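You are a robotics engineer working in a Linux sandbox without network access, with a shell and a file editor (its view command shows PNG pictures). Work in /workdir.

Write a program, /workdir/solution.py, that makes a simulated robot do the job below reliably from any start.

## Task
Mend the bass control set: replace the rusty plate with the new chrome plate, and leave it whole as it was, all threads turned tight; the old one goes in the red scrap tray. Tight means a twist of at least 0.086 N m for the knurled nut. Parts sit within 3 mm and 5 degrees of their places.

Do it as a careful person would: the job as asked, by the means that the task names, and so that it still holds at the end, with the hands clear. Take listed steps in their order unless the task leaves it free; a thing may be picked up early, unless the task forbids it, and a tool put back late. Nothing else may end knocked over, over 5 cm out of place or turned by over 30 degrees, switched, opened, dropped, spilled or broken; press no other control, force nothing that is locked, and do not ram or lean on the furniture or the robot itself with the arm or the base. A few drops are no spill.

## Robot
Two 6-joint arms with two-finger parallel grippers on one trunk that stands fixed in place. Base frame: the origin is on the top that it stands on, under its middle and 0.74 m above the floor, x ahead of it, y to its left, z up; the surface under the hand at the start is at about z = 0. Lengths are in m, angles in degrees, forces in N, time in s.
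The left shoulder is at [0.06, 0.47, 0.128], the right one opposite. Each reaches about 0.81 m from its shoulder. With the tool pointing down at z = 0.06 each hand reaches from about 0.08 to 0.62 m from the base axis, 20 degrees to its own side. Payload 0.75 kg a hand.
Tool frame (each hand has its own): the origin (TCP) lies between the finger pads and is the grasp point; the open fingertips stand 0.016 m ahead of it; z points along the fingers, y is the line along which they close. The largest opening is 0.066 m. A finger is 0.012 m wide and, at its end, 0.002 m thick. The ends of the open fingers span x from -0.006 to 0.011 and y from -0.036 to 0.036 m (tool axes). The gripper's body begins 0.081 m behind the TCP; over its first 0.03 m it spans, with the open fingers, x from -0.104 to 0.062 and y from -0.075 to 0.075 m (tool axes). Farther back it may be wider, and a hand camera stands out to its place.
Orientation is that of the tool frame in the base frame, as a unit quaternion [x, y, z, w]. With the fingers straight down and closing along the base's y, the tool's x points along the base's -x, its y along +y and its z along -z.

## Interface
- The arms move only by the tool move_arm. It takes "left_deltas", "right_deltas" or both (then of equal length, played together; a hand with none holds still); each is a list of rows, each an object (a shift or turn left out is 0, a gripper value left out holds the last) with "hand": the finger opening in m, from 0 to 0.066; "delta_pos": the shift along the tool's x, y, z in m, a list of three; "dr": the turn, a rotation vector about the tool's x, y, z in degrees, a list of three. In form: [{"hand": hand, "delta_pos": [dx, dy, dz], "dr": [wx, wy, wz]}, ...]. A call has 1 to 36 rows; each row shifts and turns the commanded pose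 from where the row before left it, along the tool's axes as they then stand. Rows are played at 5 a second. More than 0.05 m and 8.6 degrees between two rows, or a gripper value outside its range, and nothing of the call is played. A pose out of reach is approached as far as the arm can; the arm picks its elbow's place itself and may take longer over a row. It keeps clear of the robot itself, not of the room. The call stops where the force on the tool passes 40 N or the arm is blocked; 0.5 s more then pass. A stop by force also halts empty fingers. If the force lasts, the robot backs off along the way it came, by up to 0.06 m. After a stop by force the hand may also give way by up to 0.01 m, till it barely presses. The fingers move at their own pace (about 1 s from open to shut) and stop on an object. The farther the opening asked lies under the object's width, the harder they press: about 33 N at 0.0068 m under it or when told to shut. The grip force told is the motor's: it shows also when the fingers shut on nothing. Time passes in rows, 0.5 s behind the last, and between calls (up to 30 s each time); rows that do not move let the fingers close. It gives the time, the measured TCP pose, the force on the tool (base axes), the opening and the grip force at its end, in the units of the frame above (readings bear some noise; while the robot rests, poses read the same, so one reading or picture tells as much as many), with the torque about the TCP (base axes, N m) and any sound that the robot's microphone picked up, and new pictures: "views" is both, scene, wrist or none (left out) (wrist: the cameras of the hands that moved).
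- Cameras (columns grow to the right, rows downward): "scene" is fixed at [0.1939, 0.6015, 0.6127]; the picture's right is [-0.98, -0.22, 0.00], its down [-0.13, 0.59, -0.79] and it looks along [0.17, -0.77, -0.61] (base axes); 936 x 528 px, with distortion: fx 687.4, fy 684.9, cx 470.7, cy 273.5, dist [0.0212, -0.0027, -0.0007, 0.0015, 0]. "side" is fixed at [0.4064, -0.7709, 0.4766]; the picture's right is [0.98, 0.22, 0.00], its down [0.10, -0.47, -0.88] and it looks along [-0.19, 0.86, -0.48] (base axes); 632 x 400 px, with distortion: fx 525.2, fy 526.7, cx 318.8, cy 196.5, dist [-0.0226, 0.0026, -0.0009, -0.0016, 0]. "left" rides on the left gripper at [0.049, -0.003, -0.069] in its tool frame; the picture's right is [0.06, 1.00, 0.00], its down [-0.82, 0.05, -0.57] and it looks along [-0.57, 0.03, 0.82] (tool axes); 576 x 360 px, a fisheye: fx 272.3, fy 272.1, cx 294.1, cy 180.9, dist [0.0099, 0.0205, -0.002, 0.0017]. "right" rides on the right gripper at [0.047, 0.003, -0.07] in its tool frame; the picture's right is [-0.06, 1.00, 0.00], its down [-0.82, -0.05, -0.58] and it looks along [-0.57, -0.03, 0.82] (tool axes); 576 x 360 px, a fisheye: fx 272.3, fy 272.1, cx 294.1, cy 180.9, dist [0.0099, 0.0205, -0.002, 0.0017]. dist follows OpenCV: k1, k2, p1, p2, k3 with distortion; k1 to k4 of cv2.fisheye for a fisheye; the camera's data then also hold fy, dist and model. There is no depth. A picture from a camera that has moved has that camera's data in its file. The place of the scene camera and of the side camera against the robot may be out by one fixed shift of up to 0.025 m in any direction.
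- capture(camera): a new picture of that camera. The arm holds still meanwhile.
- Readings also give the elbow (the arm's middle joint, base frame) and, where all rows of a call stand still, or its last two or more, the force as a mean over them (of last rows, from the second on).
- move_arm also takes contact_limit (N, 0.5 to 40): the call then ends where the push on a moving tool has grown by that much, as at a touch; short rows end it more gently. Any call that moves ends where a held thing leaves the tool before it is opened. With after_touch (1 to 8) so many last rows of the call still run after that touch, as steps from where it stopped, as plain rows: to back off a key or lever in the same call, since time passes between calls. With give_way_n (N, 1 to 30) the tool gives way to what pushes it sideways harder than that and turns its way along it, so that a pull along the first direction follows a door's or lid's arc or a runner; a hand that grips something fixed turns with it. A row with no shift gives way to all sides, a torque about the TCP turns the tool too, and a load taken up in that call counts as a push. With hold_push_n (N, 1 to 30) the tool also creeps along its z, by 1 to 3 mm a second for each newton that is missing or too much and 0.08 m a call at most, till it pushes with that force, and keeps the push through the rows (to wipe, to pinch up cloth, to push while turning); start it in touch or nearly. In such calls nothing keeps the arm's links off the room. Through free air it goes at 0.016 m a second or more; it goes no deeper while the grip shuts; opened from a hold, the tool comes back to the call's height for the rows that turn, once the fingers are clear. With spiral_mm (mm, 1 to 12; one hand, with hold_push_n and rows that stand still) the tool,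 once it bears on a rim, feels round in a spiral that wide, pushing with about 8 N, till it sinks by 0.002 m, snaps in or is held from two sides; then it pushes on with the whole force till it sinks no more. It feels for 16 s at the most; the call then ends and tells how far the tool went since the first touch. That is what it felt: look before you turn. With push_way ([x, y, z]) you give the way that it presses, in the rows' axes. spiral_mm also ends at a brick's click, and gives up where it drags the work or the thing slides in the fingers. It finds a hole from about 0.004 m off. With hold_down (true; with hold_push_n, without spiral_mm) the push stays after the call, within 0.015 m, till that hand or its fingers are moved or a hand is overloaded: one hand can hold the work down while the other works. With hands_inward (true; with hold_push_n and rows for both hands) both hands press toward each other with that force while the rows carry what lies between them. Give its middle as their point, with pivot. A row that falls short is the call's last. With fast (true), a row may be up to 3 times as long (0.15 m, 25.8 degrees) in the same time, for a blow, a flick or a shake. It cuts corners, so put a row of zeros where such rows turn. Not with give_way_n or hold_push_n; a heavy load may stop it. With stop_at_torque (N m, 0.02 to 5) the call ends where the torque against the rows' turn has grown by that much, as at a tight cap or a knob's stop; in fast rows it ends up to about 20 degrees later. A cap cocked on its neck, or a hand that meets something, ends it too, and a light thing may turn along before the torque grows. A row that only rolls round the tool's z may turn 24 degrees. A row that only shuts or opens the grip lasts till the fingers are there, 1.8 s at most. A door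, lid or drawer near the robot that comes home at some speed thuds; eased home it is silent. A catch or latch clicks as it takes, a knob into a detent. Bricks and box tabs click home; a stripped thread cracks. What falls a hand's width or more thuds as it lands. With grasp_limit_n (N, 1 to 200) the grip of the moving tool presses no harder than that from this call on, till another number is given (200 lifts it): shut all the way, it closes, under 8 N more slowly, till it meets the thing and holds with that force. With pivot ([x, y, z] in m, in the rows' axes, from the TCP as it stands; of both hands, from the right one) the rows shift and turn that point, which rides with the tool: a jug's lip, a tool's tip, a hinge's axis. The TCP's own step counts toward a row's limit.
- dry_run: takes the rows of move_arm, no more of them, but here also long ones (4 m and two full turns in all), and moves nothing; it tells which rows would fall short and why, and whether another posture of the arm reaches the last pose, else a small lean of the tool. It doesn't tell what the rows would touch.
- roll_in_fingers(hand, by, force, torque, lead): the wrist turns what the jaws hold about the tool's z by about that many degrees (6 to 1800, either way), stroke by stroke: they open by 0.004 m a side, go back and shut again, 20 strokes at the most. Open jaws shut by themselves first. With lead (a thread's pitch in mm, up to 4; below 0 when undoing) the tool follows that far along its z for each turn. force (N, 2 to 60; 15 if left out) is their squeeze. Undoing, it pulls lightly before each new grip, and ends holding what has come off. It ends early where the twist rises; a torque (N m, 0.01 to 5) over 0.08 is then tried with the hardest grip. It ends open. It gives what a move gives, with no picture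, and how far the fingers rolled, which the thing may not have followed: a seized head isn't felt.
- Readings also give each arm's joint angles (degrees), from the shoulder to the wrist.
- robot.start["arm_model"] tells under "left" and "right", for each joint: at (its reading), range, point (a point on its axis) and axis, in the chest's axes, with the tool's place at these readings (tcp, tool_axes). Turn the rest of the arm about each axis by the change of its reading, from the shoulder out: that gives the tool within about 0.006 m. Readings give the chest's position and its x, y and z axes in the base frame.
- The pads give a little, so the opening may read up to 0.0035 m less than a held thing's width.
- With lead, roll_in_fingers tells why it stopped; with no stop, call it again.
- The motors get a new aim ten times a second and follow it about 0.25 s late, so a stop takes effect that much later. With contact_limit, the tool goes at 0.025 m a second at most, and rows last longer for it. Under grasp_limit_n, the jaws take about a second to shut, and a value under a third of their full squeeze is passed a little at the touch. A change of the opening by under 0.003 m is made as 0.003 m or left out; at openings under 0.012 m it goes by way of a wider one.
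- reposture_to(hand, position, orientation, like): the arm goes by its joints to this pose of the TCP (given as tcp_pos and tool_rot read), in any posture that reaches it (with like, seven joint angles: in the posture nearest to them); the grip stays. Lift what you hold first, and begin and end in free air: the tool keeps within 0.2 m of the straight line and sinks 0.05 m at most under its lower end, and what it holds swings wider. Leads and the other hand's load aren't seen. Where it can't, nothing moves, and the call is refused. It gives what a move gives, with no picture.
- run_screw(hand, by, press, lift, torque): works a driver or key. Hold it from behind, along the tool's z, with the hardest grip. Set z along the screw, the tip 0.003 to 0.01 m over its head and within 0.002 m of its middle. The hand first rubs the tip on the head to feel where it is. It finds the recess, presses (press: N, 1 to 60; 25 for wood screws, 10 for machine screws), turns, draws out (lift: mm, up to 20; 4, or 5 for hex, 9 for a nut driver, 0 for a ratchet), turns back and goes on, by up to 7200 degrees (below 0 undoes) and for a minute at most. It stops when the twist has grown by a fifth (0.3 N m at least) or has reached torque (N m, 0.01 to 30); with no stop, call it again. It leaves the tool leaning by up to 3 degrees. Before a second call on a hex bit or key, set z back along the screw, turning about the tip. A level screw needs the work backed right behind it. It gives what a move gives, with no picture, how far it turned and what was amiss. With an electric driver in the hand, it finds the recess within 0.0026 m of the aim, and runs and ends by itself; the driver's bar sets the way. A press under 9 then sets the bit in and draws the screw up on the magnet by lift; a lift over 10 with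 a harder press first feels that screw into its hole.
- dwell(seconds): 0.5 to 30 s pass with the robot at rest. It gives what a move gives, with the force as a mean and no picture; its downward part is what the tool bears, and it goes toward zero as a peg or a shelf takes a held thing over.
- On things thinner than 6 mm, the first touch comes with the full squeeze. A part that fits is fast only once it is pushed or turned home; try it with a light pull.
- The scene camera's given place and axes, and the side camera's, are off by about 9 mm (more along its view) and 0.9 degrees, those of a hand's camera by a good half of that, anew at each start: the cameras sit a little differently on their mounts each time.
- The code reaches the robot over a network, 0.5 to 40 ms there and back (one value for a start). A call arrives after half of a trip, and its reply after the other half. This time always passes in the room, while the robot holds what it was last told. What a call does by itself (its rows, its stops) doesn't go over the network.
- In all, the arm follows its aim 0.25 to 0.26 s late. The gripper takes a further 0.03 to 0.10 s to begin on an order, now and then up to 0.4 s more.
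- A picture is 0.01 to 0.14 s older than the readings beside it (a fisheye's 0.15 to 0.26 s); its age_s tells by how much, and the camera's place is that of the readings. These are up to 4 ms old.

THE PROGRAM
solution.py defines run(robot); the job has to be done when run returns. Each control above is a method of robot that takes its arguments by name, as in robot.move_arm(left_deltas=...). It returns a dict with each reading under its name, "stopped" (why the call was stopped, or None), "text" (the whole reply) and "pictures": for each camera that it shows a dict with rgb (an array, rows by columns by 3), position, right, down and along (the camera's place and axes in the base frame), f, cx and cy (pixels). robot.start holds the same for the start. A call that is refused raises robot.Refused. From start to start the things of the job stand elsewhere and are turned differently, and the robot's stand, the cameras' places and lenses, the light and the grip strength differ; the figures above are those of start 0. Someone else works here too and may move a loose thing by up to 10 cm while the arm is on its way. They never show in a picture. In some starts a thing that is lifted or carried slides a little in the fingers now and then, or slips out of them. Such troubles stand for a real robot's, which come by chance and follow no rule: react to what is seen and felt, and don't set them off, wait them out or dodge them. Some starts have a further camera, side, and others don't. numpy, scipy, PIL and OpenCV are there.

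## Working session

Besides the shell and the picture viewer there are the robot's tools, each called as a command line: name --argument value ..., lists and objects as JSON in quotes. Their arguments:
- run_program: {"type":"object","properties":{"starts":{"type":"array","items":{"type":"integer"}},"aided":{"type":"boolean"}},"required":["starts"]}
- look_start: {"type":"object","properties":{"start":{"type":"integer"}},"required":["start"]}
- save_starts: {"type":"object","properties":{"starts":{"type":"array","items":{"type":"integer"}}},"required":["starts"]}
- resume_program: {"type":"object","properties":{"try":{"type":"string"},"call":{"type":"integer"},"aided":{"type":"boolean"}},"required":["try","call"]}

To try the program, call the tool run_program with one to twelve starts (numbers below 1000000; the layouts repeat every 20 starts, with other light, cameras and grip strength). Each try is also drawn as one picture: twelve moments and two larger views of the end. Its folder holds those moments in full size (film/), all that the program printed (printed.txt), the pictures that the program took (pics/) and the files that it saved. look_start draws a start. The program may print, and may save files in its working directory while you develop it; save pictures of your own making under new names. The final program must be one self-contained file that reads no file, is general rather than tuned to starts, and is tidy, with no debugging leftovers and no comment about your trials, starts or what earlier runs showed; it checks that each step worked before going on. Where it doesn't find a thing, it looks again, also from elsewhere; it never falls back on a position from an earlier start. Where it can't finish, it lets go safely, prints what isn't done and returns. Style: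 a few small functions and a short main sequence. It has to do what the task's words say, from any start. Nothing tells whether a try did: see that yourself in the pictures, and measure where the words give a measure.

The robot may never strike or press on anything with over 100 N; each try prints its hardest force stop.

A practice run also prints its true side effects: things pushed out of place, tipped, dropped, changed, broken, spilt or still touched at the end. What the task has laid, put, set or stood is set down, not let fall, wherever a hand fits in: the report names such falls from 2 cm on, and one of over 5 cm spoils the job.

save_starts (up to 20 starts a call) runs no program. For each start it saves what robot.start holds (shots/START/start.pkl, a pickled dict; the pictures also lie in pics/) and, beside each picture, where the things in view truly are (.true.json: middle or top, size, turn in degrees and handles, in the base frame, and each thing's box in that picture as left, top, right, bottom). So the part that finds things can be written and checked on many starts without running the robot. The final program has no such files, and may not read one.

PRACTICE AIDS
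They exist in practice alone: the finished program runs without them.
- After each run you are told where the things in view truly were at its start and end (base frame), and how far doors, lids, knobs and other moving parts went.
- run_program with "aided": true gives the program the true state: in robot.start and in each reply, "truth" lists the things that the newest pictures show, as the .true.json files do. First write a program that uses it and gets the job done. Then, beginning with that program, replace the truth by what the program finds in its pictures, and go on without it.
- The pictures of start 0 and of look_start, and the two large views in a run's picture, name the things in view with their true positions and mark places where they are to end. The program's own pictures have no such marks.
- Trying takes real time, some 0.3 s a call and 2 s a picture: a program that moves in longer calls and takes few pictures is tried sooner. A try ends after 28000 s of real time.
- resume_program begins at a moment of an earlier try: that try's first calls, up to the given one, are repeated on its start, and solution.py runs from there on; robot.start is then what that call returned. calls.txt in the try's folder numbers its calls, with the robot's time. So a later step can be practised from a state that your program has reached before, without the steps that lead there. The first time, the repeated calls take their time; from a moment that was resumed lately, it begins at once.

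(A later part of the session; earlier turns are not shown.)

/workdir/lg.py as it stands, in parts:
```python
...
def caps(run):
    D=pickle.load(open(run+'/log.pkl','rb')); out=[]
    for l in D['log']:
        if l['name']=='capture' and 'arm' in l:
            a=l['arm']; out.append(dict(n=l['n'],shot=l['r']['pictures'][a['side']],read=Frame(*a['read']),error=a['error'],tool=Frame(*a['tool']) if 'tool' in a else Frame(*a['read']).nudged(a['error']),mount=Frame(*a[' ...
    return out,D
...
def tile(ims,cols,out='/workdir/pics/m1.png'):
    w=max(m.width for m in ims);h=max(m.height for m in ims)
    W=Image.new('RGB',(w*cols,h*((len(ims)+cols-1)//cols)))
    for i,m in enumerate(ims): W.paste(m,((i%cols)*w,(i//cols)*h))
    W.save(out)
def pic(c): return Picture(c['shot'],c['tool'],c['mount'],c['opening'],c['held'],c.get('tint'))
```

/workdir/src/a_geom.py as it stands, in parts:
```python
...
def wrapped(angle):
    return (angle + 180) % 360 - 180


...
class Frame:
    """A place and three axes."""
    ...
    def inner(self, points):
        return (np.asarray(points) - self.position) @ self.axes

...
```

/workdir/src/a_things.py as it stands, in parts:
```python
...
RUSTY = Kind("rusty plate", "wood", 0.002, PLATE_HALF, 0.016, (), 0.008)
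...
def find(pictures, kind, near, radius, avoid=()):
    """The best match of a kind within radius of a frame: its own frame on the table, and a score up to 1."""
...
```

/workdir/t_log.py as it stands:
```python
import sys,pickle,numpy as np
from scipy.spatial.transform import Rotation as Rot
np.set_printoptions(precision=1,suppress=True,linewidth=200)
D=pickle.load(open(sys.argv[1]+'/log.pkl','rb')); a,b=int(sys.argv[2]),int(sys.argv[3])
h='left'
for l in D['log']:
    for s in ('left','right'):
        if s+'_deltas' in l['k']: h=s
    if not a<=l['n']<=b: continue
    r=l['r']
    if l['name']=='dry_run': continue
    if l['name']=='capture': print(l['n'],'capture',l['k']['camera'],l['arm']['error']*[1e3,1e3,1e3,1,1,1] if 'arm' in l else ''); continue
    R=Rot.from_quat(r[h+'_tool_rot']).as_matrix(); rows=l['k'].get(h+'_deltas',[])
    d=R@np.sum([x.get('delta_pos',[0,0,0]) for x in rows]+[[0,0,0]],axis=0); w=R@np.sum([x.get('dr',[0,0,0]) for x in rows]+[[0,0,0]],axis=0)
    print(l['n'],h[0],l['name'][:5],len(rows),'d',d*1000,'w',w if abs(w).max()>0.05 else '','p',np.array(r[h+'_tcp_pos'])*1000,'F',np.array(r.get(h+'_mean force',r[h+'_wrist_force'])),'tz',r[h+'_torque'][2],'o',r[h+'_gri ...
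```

```bash
cd /workdir && cut -c1-170 runs/034_start13/trace.txt | awk 'NR>=1' | grep -v "roll \|grasp True" | sed -n 60,200p
```

```text
 267     [move_arm] heard: pop
 275     glide True miss [-0.5  0.7 -0.4  0.9  0.9  0.4] l tip [366.  109.4  60.6] F [-2.  1. -6.] w 18.8
 275   >> park knob108.1
 300     glide True miss [-1.   0.3  0.8 -0.2  0.   0. ] l tip [293.5 112.1   7.8] F [ 1. -2.  3.] w 18.8
 306     glide False miss [ 0.1 -0.4  6.2 -0.6 -0.3 -0.1] l tip [294.7 111.3   1.2] F [ 2. -2. 10.] w 18.8
 306     touch -0.8
 323     glide True miss [ 0.2 -0.1 -0.3  1.   0.6  0.1] l tip [295.3 110.8  21. ] F [ 0.  0. -7.] w 33.7
 324     >> hover
 328       find knob r30 [295.5 109.7   0. ] [0.  0.  0.1] d [ 0.8 -1.6] s 0.73
 328 >> take_off nut108.1
 328   >> undo_nut nut108.1
 329     >> approach
 333       fit_base [34 20 26] d [ 0.1 -0.1  0.2  0.1  0.1  0.1]
 333       correct l [ 0.  -0.3  2.3 -0.9  2.9  0.   1.3]
 347     glide True miss [-0.8 -0.6  0.2 -0.7 -0.5 -0.1] l tip [365.9 107.4  41.2] F [ 1. -1.  4.] w 25.7
 351     glide False miss [-0.4  0.1  7.5 -0.6 -0.5  0.1] l tip [366.3 108.1  36.5] F [ 2. -4.  9.] w 25.7
 351     touch 0.5
 357     glide True miss [-0.5  1.4  0.5 -0.  -0.2  0. ] l tip [366.1 109.6  38.7] F [-9. 10. -0.] w 25.7
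 412     glide True miss [-0.3  0.3  1.8  0.5  0.3  0.6] l tip [366.6 106.8  49.4] F [-7.  8. -2.] w 14.9
 421     glide True miss [ 0.1 -0.2 -0.7  0.9  0.7  0.1] l tip [366.6 106.8  62.6] F [-0.  1. -6.] w 14.9
 421   >> park nut108.1
 446     glide True miss [-0.1 -0.5  0.  -0.3 -0.5 -0.1] l tip [294.4 155.4   7.6] F [ 0. -0.  3.] w 14.9
 452     glide False miss [-0.4  0.   5.  -0.3 -0.4 -0.2] l tip [294.  155.9   0.6] F [-1. -1.  8.] w 14.9
 452     touch -2.0
 467     glide True miss [-0.2 -0.2  0.3  1.   0.9 -0. ] l tip [295.2 155.6  21.1] F [-2.  1. -6.] w 33.7
 468     >> hover
 472       find nut r30 [295.7 155.1   0. ] [ 0.   0.  -0.1] d [ 1.6 -0.8] s 0.88
 472 >> take_off nut56.1
 472   >> undo_nut nut56.1
 473     >> approach
 477       fit_base [24 32 26] d [ 0.5  0.2  0.2  0.2  0.  -0.4]
 477       correct l [ 0.6 -0.2  2.  -0.8  3.   0.   1.6]
 491     glide True miss [-0.3 -1.3  0.7 -1.1 -0.7 -0.1] l tip [366.5  54.5  41.8] F [ 2. -3.  4.] w 25.7
 498     glide False miss [ 0.3  1.   7.  -0.8 -0.5  0.1] l tip [367.1  56.9  36.1] F [-10.  12.   8.] w 25.7
 498     touch 0.0
 505     glide True miss [ 0.8  0.3 -0.1 -0.2 -0.2  0.3] l tip [367.5  56.4  38.1] F [-8. 13. -1.] w 25.7
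 559     glide True miss [-0.9  0.2  1.6  0.3  0.6  0.4] l tip [366.3  55.9  47. ] F [-5.  7. -3.] w 14.9
 567     glide True miss [ 0.2 -0.4 -0.7  0.7  0.3  0.1] l tip [366.5  55.7  60.3] F [-1.  2. -6.] w 14.9
 567   >> park nut56.1
 593     glide True miss [ 0.1 -0.1  0.6 -0.6 -0.5  0.2] l tip [262.9  23.6   6. ] F [ 1. -1.  3.] w 14.9
 598     glide False miss [-0.6  0.5  5.7 -0.5 -0.4 -0. ] l tip [262.2  24.2  -0.9] F [-0.  2.  7.] w 14.5
 598     touch -1.3
 612     glide True miss [-0.8 -0.7 -0.7  1.2  0.7 -0.3] l tip [262.3  21.5  18.8] F [-1. -0. -6.] w 33.7
 613     >> hover
 617       find nut r30 [259.8  21.8   0. ] [0.  0.  0.1] d [-2.4 -2.4] s 0.85
 617 >> take_off nut4.1
 617   >> undo_nut nut4.1
 618     >> approach
 622       fit_base [33 21 16] d [ 0.3  1.3  0.8 -0.2 -0.  -0.4]
 622       correct l [ 0.8  1.2  2.8 -1.   2.9  0.   2. ]
 637     glide True miss [-0.5  0.  -0.3 -0.8 -0.2  0.2] l tip [366.3   4.   40.7] F [  6. -10.   2.] w 25.7
 646     glide False miss [-0.2 -0.5  7.4 -1.  -0.4 -0.1] l tip [366.7   3.4  36.4] F [-3.  2.  8.] w 26.1
 646     touch 0.4
 653     glide True miss [-0.5  0.4  0.5 -0.6 -0.2 -0.2] l tip [366.3   4.4  38.7] F [-9. 15. -1.] w 25.7
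 705     glide True miss [-0.6  0.4  0.5  0.3  0.1  0.5] l tip [366.6   5.4  47.7] F [-4.  8. -4.] w 14.9
 713     glide True miss [-0.5 -0.4 -0.8  0.3  0.2 -0. ] l tip [366.    5.   60.9] F [ 2. -1. -2.] w 14.9
 713   >> park nut4.1
 739     glide True miss [-0.2  1.5 -0.1  0.1 -0.1  0.4] l tip [282.7 -42.5   7.1] F [-3. 10.  1.] w 14.9
 748     glide False miss [ 0.7 -1.8  3.7 -0.5 -0.3  0. ] l tip [283.6 -46.   -1.1] F [  4. -12.   9.] w 14.9
 748     touch -3.3
 763     glide True miss [-0.2  0.1 -0.5  1.   0.3  0.2] l tip [284.6 -47.4  18.9] F [-2.  6. -4.] w 33.7
 764     >> hover
 768       find nut r30 [282. -50.   0.] [0.  0.  0.2] d [-1.6 -4. ] s 0.79
 768 >> scrap_rusty_plate
 768   >> choose_plate_grip
 780   >> approach
 784     fit_base [43 32 36] d [-0.2 -0.4 -1.   0.1  0.2  0.1]
 784     correct r [ 1.  -3.7 -1.5 -0.7 -1.  -0.2 -5.2]
 808   glide True miss [-0.7  0.7 -0.4  1.4 -0.6  0.3] r tip [366.   59.4  27.1] F [-1. -0.  3.] w 46.2
 823   glide True miss [ 0.2  0.  -0.3 -0.9  0.6  0.2] r tip [367.   58.2  52.7] F [-5. -7. -3.] w 31.0
 823   >> hover
 826     [move_arm] right hand out of reach, approached as far as the arm can: row 9 (row 9: the arm is stretched; short by 0.003 m and 4.0 degrees)
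 829     find scrap tray r30 [ 364.6 -133.9    0. ] [  0.    0.  -56.9] d [-6.  6.] s 0.60
 831     [move_arm] right hand out of reach, approached as far as the arm can: row 3 (row 3: the arm is stretched; short by 0.006 m and 8.0 degrees)
 834     find scrap tray r30 [ 364.6 -135.9    0. ] [  0.    0.  -53.9] d [ 0. -2.] s 0.93
 857   glide True miss [ 0.2 -1.1  0.8  0.5 -0.1 -0.3] r tip [ 363.  -138.1    9. ] F [-2. -2.  2.] w 31.0
 862   glide False miss [ 1.2  0.1  8.5  0.9 -0.4 -0.3] r tip [ 364.1 -136.8    4.7] F [4. 3. 8.] w 31.0
 862   touch 1.5
 879   glide True miss [ 0.   0.5  0.5 -0.5  0.7  0.3] r tip [ 363.7 -135.9   25.4] F [ 3.  3. -5.] w 38.0
 882 >> fit_chrome_plate
 882   >> take_chrome_plate
 882     >> choose_plate_grip
 889     >> hover
 894       find chrome plate r30 [414.6 294.1   0. ] [  0.    0.  -65.9] d [2. 6.] s 0.87
 897     fit_outline [414.5 293.4  19.3] [ -0.6   0.6 -67.1] d [-0.2 -0.7  1.3 -0.2  0.8 -1.2] q 1.00
 897     correct l [-0.3  0.9  1.1 -0.9  2.1 -0.   2. ]
 910     glide True miss [ 0.5  1.   0.2 -0.  -0.   0.1] l tip [415.  294.4  41.2] F [ 1. -0.  4.] w 45.5
 912     fit_outline [413.2 292.6  18.9] [ -0.1   0.1 -67.3] d [-1.3 -0.8  0.9  0.   0.1 -0.3] q 0.98
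 912     correct l [-0.4  0.9  0.2 -0.9  2.  -0.   2. ]
 922     glide True miss [ 0.2 -0.8  0.1 -0.2 -0.2 -0.3] l tip [413.5 291.8  11.1] F [ 1. -0.  4.] w 45.5
 937     glide True miss [-0.1  0.1  0.3  0.7  1.2 -0. ] l tip [412.3 292.3  25.6] F [ 0.  0. -7.] w 31.0
 939     fit_outline [3.1 0.1 8.9] [-0.4 -0.2 89.9] d [ 0.1  0.1 -0.1 -0.2 -0.4 -0.1] q 0.89
 939   >> seat_chrome_plate
 942     >> approach
 946       fit_base [15 32 32] d [ 0.7 -0.8  2.2 -0.1  1.   0.4]
 946       correct l [ 0.2  0.2  2.3 -0.9  3.1  0.1  1.7]
 948     fit_outline [3.1 0.1 8.6] [-0.3  0.1 89.9] d [ 0.1 -0.  -0.3 -0.1  0.3 -0.1] q 0.50
 961     glide True miss [-0.5  1.1 -0.4 -0.1 -0.   0.2] l tip [366.   57.1  39.5] F [-1.  3.  2.] w 31.0
 978     glide True miss [-0.1 -0.2 -0.8  1.1  0.7 -0.1] l tip [365.3  57.   58.7] F [ 1. -0. -5.] w 45.9
 979     >> approach
 983       fit_base [28 28 19] d [ 0.5 -0.4 -0.2  0.2 -0.1  0.1]
 983       correct l [ 0.7 -0.2  2.1 -0.7  2.9  0.1  1.6]
 984     fit_outline [366.6  56.4  33.2] [   1.     0.2 -179.8] d [-0.   0.3 -0.8  0.1 -0.7  0.1] q 0.87
 984 >> put_back nut108.1
 984   >> pick_up nut108.1
 985     >> hover
 990       find nut r30 [296.5 155.9   0. ] [ 0.   0.  -0.1] d [0.8 0.8] s 0.89
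1006     glide True miss [-0.4  0.1 -0.3 -0.5 -0.3  0. ] l tip [296.1 155.8  34.7] F [ 1. -0.  5.] w 34.0
1008     find nut r8 [296.5 155.9   0. ] [ 0.   0.  -0.1] d [0. 0.] s 0.89
1008     fit_outline [296.1 155.8   0. ] [-0.  -0.  -0.1] d [-0.3 -0.   0.  -0.  -0.   0. ] q 0.65
1017     glide True miss [-0.5 -0.6 -0.4 -0.6 -0.2 -0.2] l tip [295.7 155.1   4.6] F [ 2. -2.  3.] w 34.0
1021     glide False miss [ 0.1 -0.4  7.4 -0.2 -0.3 -0.2] l tip [296.3 155.4   0.4] F [-0. -1.  9.] w 34.3
1021     touch 0.4
1032     glide True miss [-0.2  0.6 -0.6  0.7  0.2 -0. ] l tip [296.8 154.9  10.8] F [-1.  1. -6.] w 14.9
1034     fit_outline [ 3.1  0.  16. ] [0. 0. 0.] d [0.1 0.  0.  0.  0.  0. ] q 0.64
1034   >> drive_nut nut108.1
1034     >> start_nut nut108.1
1034       >> approach
1039         fit_base [28 21 29] d [-1.1 -0.4  0.4 -0.1 -0.3  0.2]
1039         correct l [-0.4 -0.6  2.6 -0.8  2.6 -0.   1.3]
1052       glide True miss [ 0.4  0.4  0.2 -0.6 -0.5 -0. ] l tip [367.1 108.4  46.2] F [ 1. -2.  5.] w 14.5
1055       glide False miss [ 0.7 -0.  10.4 -0.7 -0.5  0. ] l tip [367.4 108.   44.4] F [ 4. -4. 10.] w 14.9
1055       touch 3.4
1071       glide True miss [-0.2  0.3 -0.2  0.4  0.2  0.1] l tip [366.4 107.9  61.2] F [-0.  1. -5.] w 25.7
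1072     >> tighten_nut nut108.1
1073       >> approach
1077         fit_base [26 19 21] d [ 0.3  0.2 -0.5 -0.2  0.2  0. ]
1077         correct l [-0.1 -0.5  2.1 -1.   2.8  0.   1.3]
1091       glide True miss [-0.5 -0.5  0.5 -1.1 -0.9 -0.2] l tip [366.3 107.3  41.5] F [ 2. -2.  3.] w 25.7
1095       glide False miss [-0.5 -0.5  7.4 -1.  -0.9  0.3] l tip [366.3 107.4  36.4] F [-0.  1.  8.] w 25.7
1095       touch 0.4
1102       glide True miss [-0.8  1.7  1.4 -0.2 -0.4 -0. ] l tip [365.8 109.8  39.6] F [-7.  9. -1.] w 25.7
1198       glide True miss [-0.5  0.8 -0.9  1.2  1.   0.1] l tip [364.9 112.4  58. ] F [-0.  1. -7.] w 25.7
1199 >> put_back nut56.1
1199   >> pick_up nut56.1
1200     >> hover
1204       find nut r30 [259.8  21.    0. ] [0.  0.  0.1] d [ 0.  -0.8] s 0.83
1218     glide True miss [ 0.8  0.4  0.1 -0.1 -0.   0.2] l tip [260.6  21.4  35.1] F [ 1. -0.  4.] w 33.7
1220     find nut r8 [259.   21.8   0. ] [0.  0.  0.1] d [-0.8  0.8] s 0.82
1220     fit_outline [259.8  21.8   0. ] [-0.  -0.   0.1] d [ 0.8 -0.   0.  -0.  -0.   0. ] q 0.71
1230     glide True miss [-0.2  0.4 -0.3 -0.2  0.1  0. ] l tip [259.6  22.1   4.7] F [ 2. -1.  4.] w 33.7
```

```bash
cd /workdir && python3 t_log.py runs/034_start10 336 368; python3 t_log.py runs/034_start6 1690 1701
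```

```text
336 l move_ 1 d [ 0.2  0.3 -2.5] w [ 0.  -0.   0.1] p [359.    3.2  72.6] F [  6.9 -10.8   1.2] tz 0.06 o 0.0258
337 l move_ 1 d [ 0.1  0.3 -2.5] w [ 0.  -0.   0.1] p [358.4   4.   68.8] F [  6.9 -12.    0.6] tz 0.09 o 0.0258
338 l move_ 1 d [ 0.5 -0.2 -2.5] w [ 0.  -0.   0.1] p [359.    3.3  68.5] F [ 5.8 -8.6  1.1] tz 0.1 o 0.0258
339 l move_ 1 d [ 0.1  0.2 -2.5] w [ 0.  -0.   0.2] p [359.    3.3  68.4] F [ 3.6 -2.9  1. ] tz -0.09 o 0.0258
340 l move_ 1 d [ 0.1  0.2 -2.5] w [ 0.  -0.   0.1] p [359.    3.   66.3] F [ 4.1 -6.3  2.3] tz -0.08 o 0.0258
341 l move_ 1 d [ 0.1  0.4 -2.5] w [ 0.  -0.   0.1] p [358.8   3.5  63. ] F [ 4.7 -6.9  1.9] tz -0.1 o 0.0258
342 l move_ 1 d [ 0.3  0.1 -2.5] w [ 0.  -0.  -0.1] p [358.9   2.8  62.1] F [ 3.6 -4.7  2.8] tz -0.06 o 0.0258
343 l move_ 1 d [ 0.2  0.5 -2.5] w [ 0.  -0.  -0.2] p [358.6   3.3  58. ] F [ 3.8 -6.6  2. ] tz 0.04 o 0.0258
344 l move_ 1 d [ 0.4  0.2 -2.1] w [-0.   0.  -0.1] p [357.9   4.6  54.3] F [ 4.1 -8.5  1.3] tz 0.08 o 0.0258
345 l move_ 1 d [ 0.8 -0.5 -1.5] w [0.  0.  0.1] p [358.    4.4  54.2] F [-1.1  0.7  0. ] tz 0.08 o 0.0258
346 l move_ 1 d [ 0.7 -0.4 -1.5] w [-0.   0.   0.1] p [358.1   4.4  54.2] F [-4.3  7.   1.1] tz 0.05 o 0.0258
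347 l move_ 1 d [ 0.7 -0.4 -1.5] w [ 0.  -0.   0.1] p [358.    4.2  52.9] F [-9.  13.1 -0.3] tz 0.07 o 0.0258
348 l move_ 1 d [ 0.7 -0.3 -1.5] w [0.  0.  0.1] p [358.8   2.5  52.4] F [-9.6 12.4  0.8] tz 0.04 o 0.0259
349 l move_ 1 d [ 0.3  0.7 -1.5] w [0.  0.  0.1] p [358.9   2.5  52.4] F [-6.2  9.8  2.3] tz 0.09 o 0.0259
350 l move_ 1 d [ 0.2  0.7 -1.5] w [-0.   0.   0.1] p [359.    2.1  52.3] F [ 2.8 -6.1  8.3] tz 0.09 o 0.0262
351 l move_ 1 d [0.1 1.  1.5] w  p [359.    2.2  52.4] F [ 3.  -6.6  7.5] tz 0.14 o 0.0262
352 l move_ 1 d [0.1 0.9 1.5] w  p [359.    2.2  52.4] F [  6.1 -10.9   6.1] tz 0.03 o 0.0259
353 l move_ 1 d [0.1 0.9 1.5] w  p [359.    2.3  52.4] F [ 5.5 -9.3  4.6] tz -0.03 o 0.0259
354 l move_ 1 d [0.1 0.8 1.5] w  p [359.    2.4  52.5] F [  7.  -13.2   3.3] tz 0.01 o 0.0258
355 l move_ 1 d [0.1 0.8 1.5] w  p [358.9   2.6  52.6] F [  8.4 -16.4   2.8] tz 0.01 o 0.0254
356 l move_ 1 d [0.2 0.7 1.5] w  p [358.4   3.5  52.6] F [ 2.7 -7.4 -0.8] tz 0.0 o 0.0256
357 l move_ 1 d [0.5 0.1 1.5] w  p [359.6   5.5  52.7] F [ 5.5 -9.2 -0.9] tz 0.05 o 0.0258
358 l move_ 1 d [-0.2 -1.1  1.5] w  p [359.5   6.   52.7] F [ 5.3 -9.7 -0.1] tz 0.06 o 0.0258
359 l move_ 1 d [-0.2 -1.4  1.5] w  p [358.7   7.5  53.2] F [-3.7  6.6 -2.6] tz -0.03 o 0.0258
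360 l move_ 1 d [ 0.3 -1.3  1.3] w  p [359.    7.2  54.5] F [-4.4  7.6 -2.9] tz -0.03 o 0.0258
361 l dwell 0 d [0. 0. 0.] w  p [359.1   7.   54.8] F [-4.5  6.9 -2.7] tz 0.04 o 0.0258
362 l move_ 1 d [-0.8  1.3 -2.5] w [0.3 0.2 0. ] p [359.5   7.5  54.9] F [-0.9 -0.5 -0.4] tz 0.12 o 0.0258
363 l dwell 0 d [0. 0. 0.] w  p [359.7   7.5  54.9] F [-0.  -0.3  0. ] tz 0.08 o 0.0258
364 l move_ 1 d [ 0. -0.  0.] w  p [359.7   7.5  55. ] F [-0.1 -0.3 -0.4] tz 0.1 o 0.0258
365 l move_ 3 d [0. 0. 0.] w  p [359.8   7.5  55. ] F [-0.3 -0.1 -0.1] tz 0.06 o 0.0258
366 l move_ 1 d [0. 0. 0.] w [ 0.  -0.  -0.2] p [359.8   7.5  55. ] F [ 1.7 -1.6 -0.3] tz 0.06 o 0.0258
367 l move_ 1 d [-0.4 -2.3 -0.3] w  p [359.8   7.5  55.3] F [-5.6  9.6 -2.1] tz -0.05 o 0.0258
368 l move_ 3 d [0. 0. 0.] w  p [359.5   3.7  60. ] F [-2.8  3.5  1.6] tz 0.08 o 0.0058
1690 capture right [ 0.6  0.1 -1.3  0.1 -0.5  0. ]
1691 r move_ 1 d [ 2.8  0.2 -3. ] w [-0.3  0.1  0.4] p [317.7 -96.9  96.6] F [-6.6 -7.9 -2.3] tz -0.13 o 0.0189
1692 r move_ 1 d [ 1.5  1.5 -5. ] w  p [318.5 -96.   90.1] F [-7.6 -8.5 -0.7] tz -0.15 o 0.0189
1693 r move_ 1 d [ 1.  1. -5.] w [-0.  -0.  -0.1] p [319.7 -94.3  86. ] F [-7.4 -7.7 -0.7] tz -0.1 o 0.0189
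1694 r move_ 1 d [ 0.3  0.  -5. ] w [-0.   0.  -0.1] p [321.5 -93.1  83.8] F [-3.9 -3.4  1.4] tz -0.11 o 0.0189
1695 r move_ 1 d [-0.7 -0.7 -2.5] w [ 0.   0.  -0.1] p [322.9 -91.9  82.7] F [1.9 2.6 3.6] tz 0.1 o 0.0189
1696 r move_ 1 d [-1.6 -1.4 -2.5] w [ 0.   0.  -0.1] p [321.7 -93.8  78.6] F [2.5 3.6 3.5] tz 0.11 o 0.0189
1697 r move_ 1 d [-0.9 -0.3 -2.5] w [ 0.   0.  -0.1] p [321.4 -94.5  77. ] F [2.4 3.1 3.1] tz 0.12 o 0.0189
1698 r move_ 1 d [-0.7  0.2 -2.5] w [-0.  -0.   0.1] p [321.3 -94.8  74.7] F [2.1 3.5 3.7] tz 0.15 o 0.0189
1699 r move_ 1 d [-0.6  0.3 -2.5] w [-0.  -0.   0.1] p [321.4 -94.3  73.8] F [2.  1.4 3.5] tz 0.12 o 0.0189
1700 r move_ 1 d [-0.7  0.  -2.5] w [-0.  -0.   0.1] p [321.4 -94.1  71.7] F [2.9 2.4 9.1] tz 0.11 o 0.0189
1701 r move_ 1 d [-0.7 -0.1 -2.5] w [-0.  -0.   0.2] p [321.4 -94.1  71.7] F [ 4.5  3.5 11. ] tz -0.11 o 0.0189
```

```bash
cd /workdir && cat > t_tray.py <<'E'
exec(open('/workdir/lg.py').read())
ims=[]
for run in ['034_start2','034_start3','034_start5','034_start6','034_start13','034_start14']:
    C,D=caps('runs/'+run)
    T=open('runs/%s/trace.txt'%run).read().split('\n')
    n=[int(l.split()[0]) for l in T if '>> fit_chrome_plate' in l][0]
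    c=[c for c in C if c['n']<=n][-1]; p=pic(c)
    b=D['states'][n]['bench']; tray=Frame(b['tray'][1],b['tray'][2])
    for h in (0.002,0.006):
        f,s=find([p],RUSTY._replace(height=h),tray,0.03); print(run,h,np.round(tray.inner(f.position)*1000),round(wrapped(f.yaw-tray.yaw)),round(float(s),2))
    ims+=[Image.fromarray(c['shot']['rgb']),Image.fromarray(np.uint8(255*np.dstack([p.red,p.wood,p.black])))]
tile(ims,4)
E
python3 t_tray.py
```

```text
034_start2 0.002 [-2. -2.  0.] 0 0.85
034_start2 0.006 [-2. -2.  0.] 0 0.89
034_start3 0.002 [-3. -3.  0.] 0 0.91
034_start3 0.006 [-3.  1.  0.] 0 0.91
034_start5 0.002 [-0. -2.  0.] 0 0.91
034_start5 0.006 [-0. -4.  0.] 0 0.9
034_start6 0.002 [0. 0. 0.] 0 0.88
034_start6 0.006 [-0. -2.  0.] 0 0.87
034_start13 0.002 [-2.  1.  0.] 0 0.9
034_start13 0.006 [-2.  1.  0.] 0 0.89
034_start14 0.002 [-2. -0.  0.] 0 0.91
034_start14 0.006 [-2.  2.  0.] 0 0.88
```

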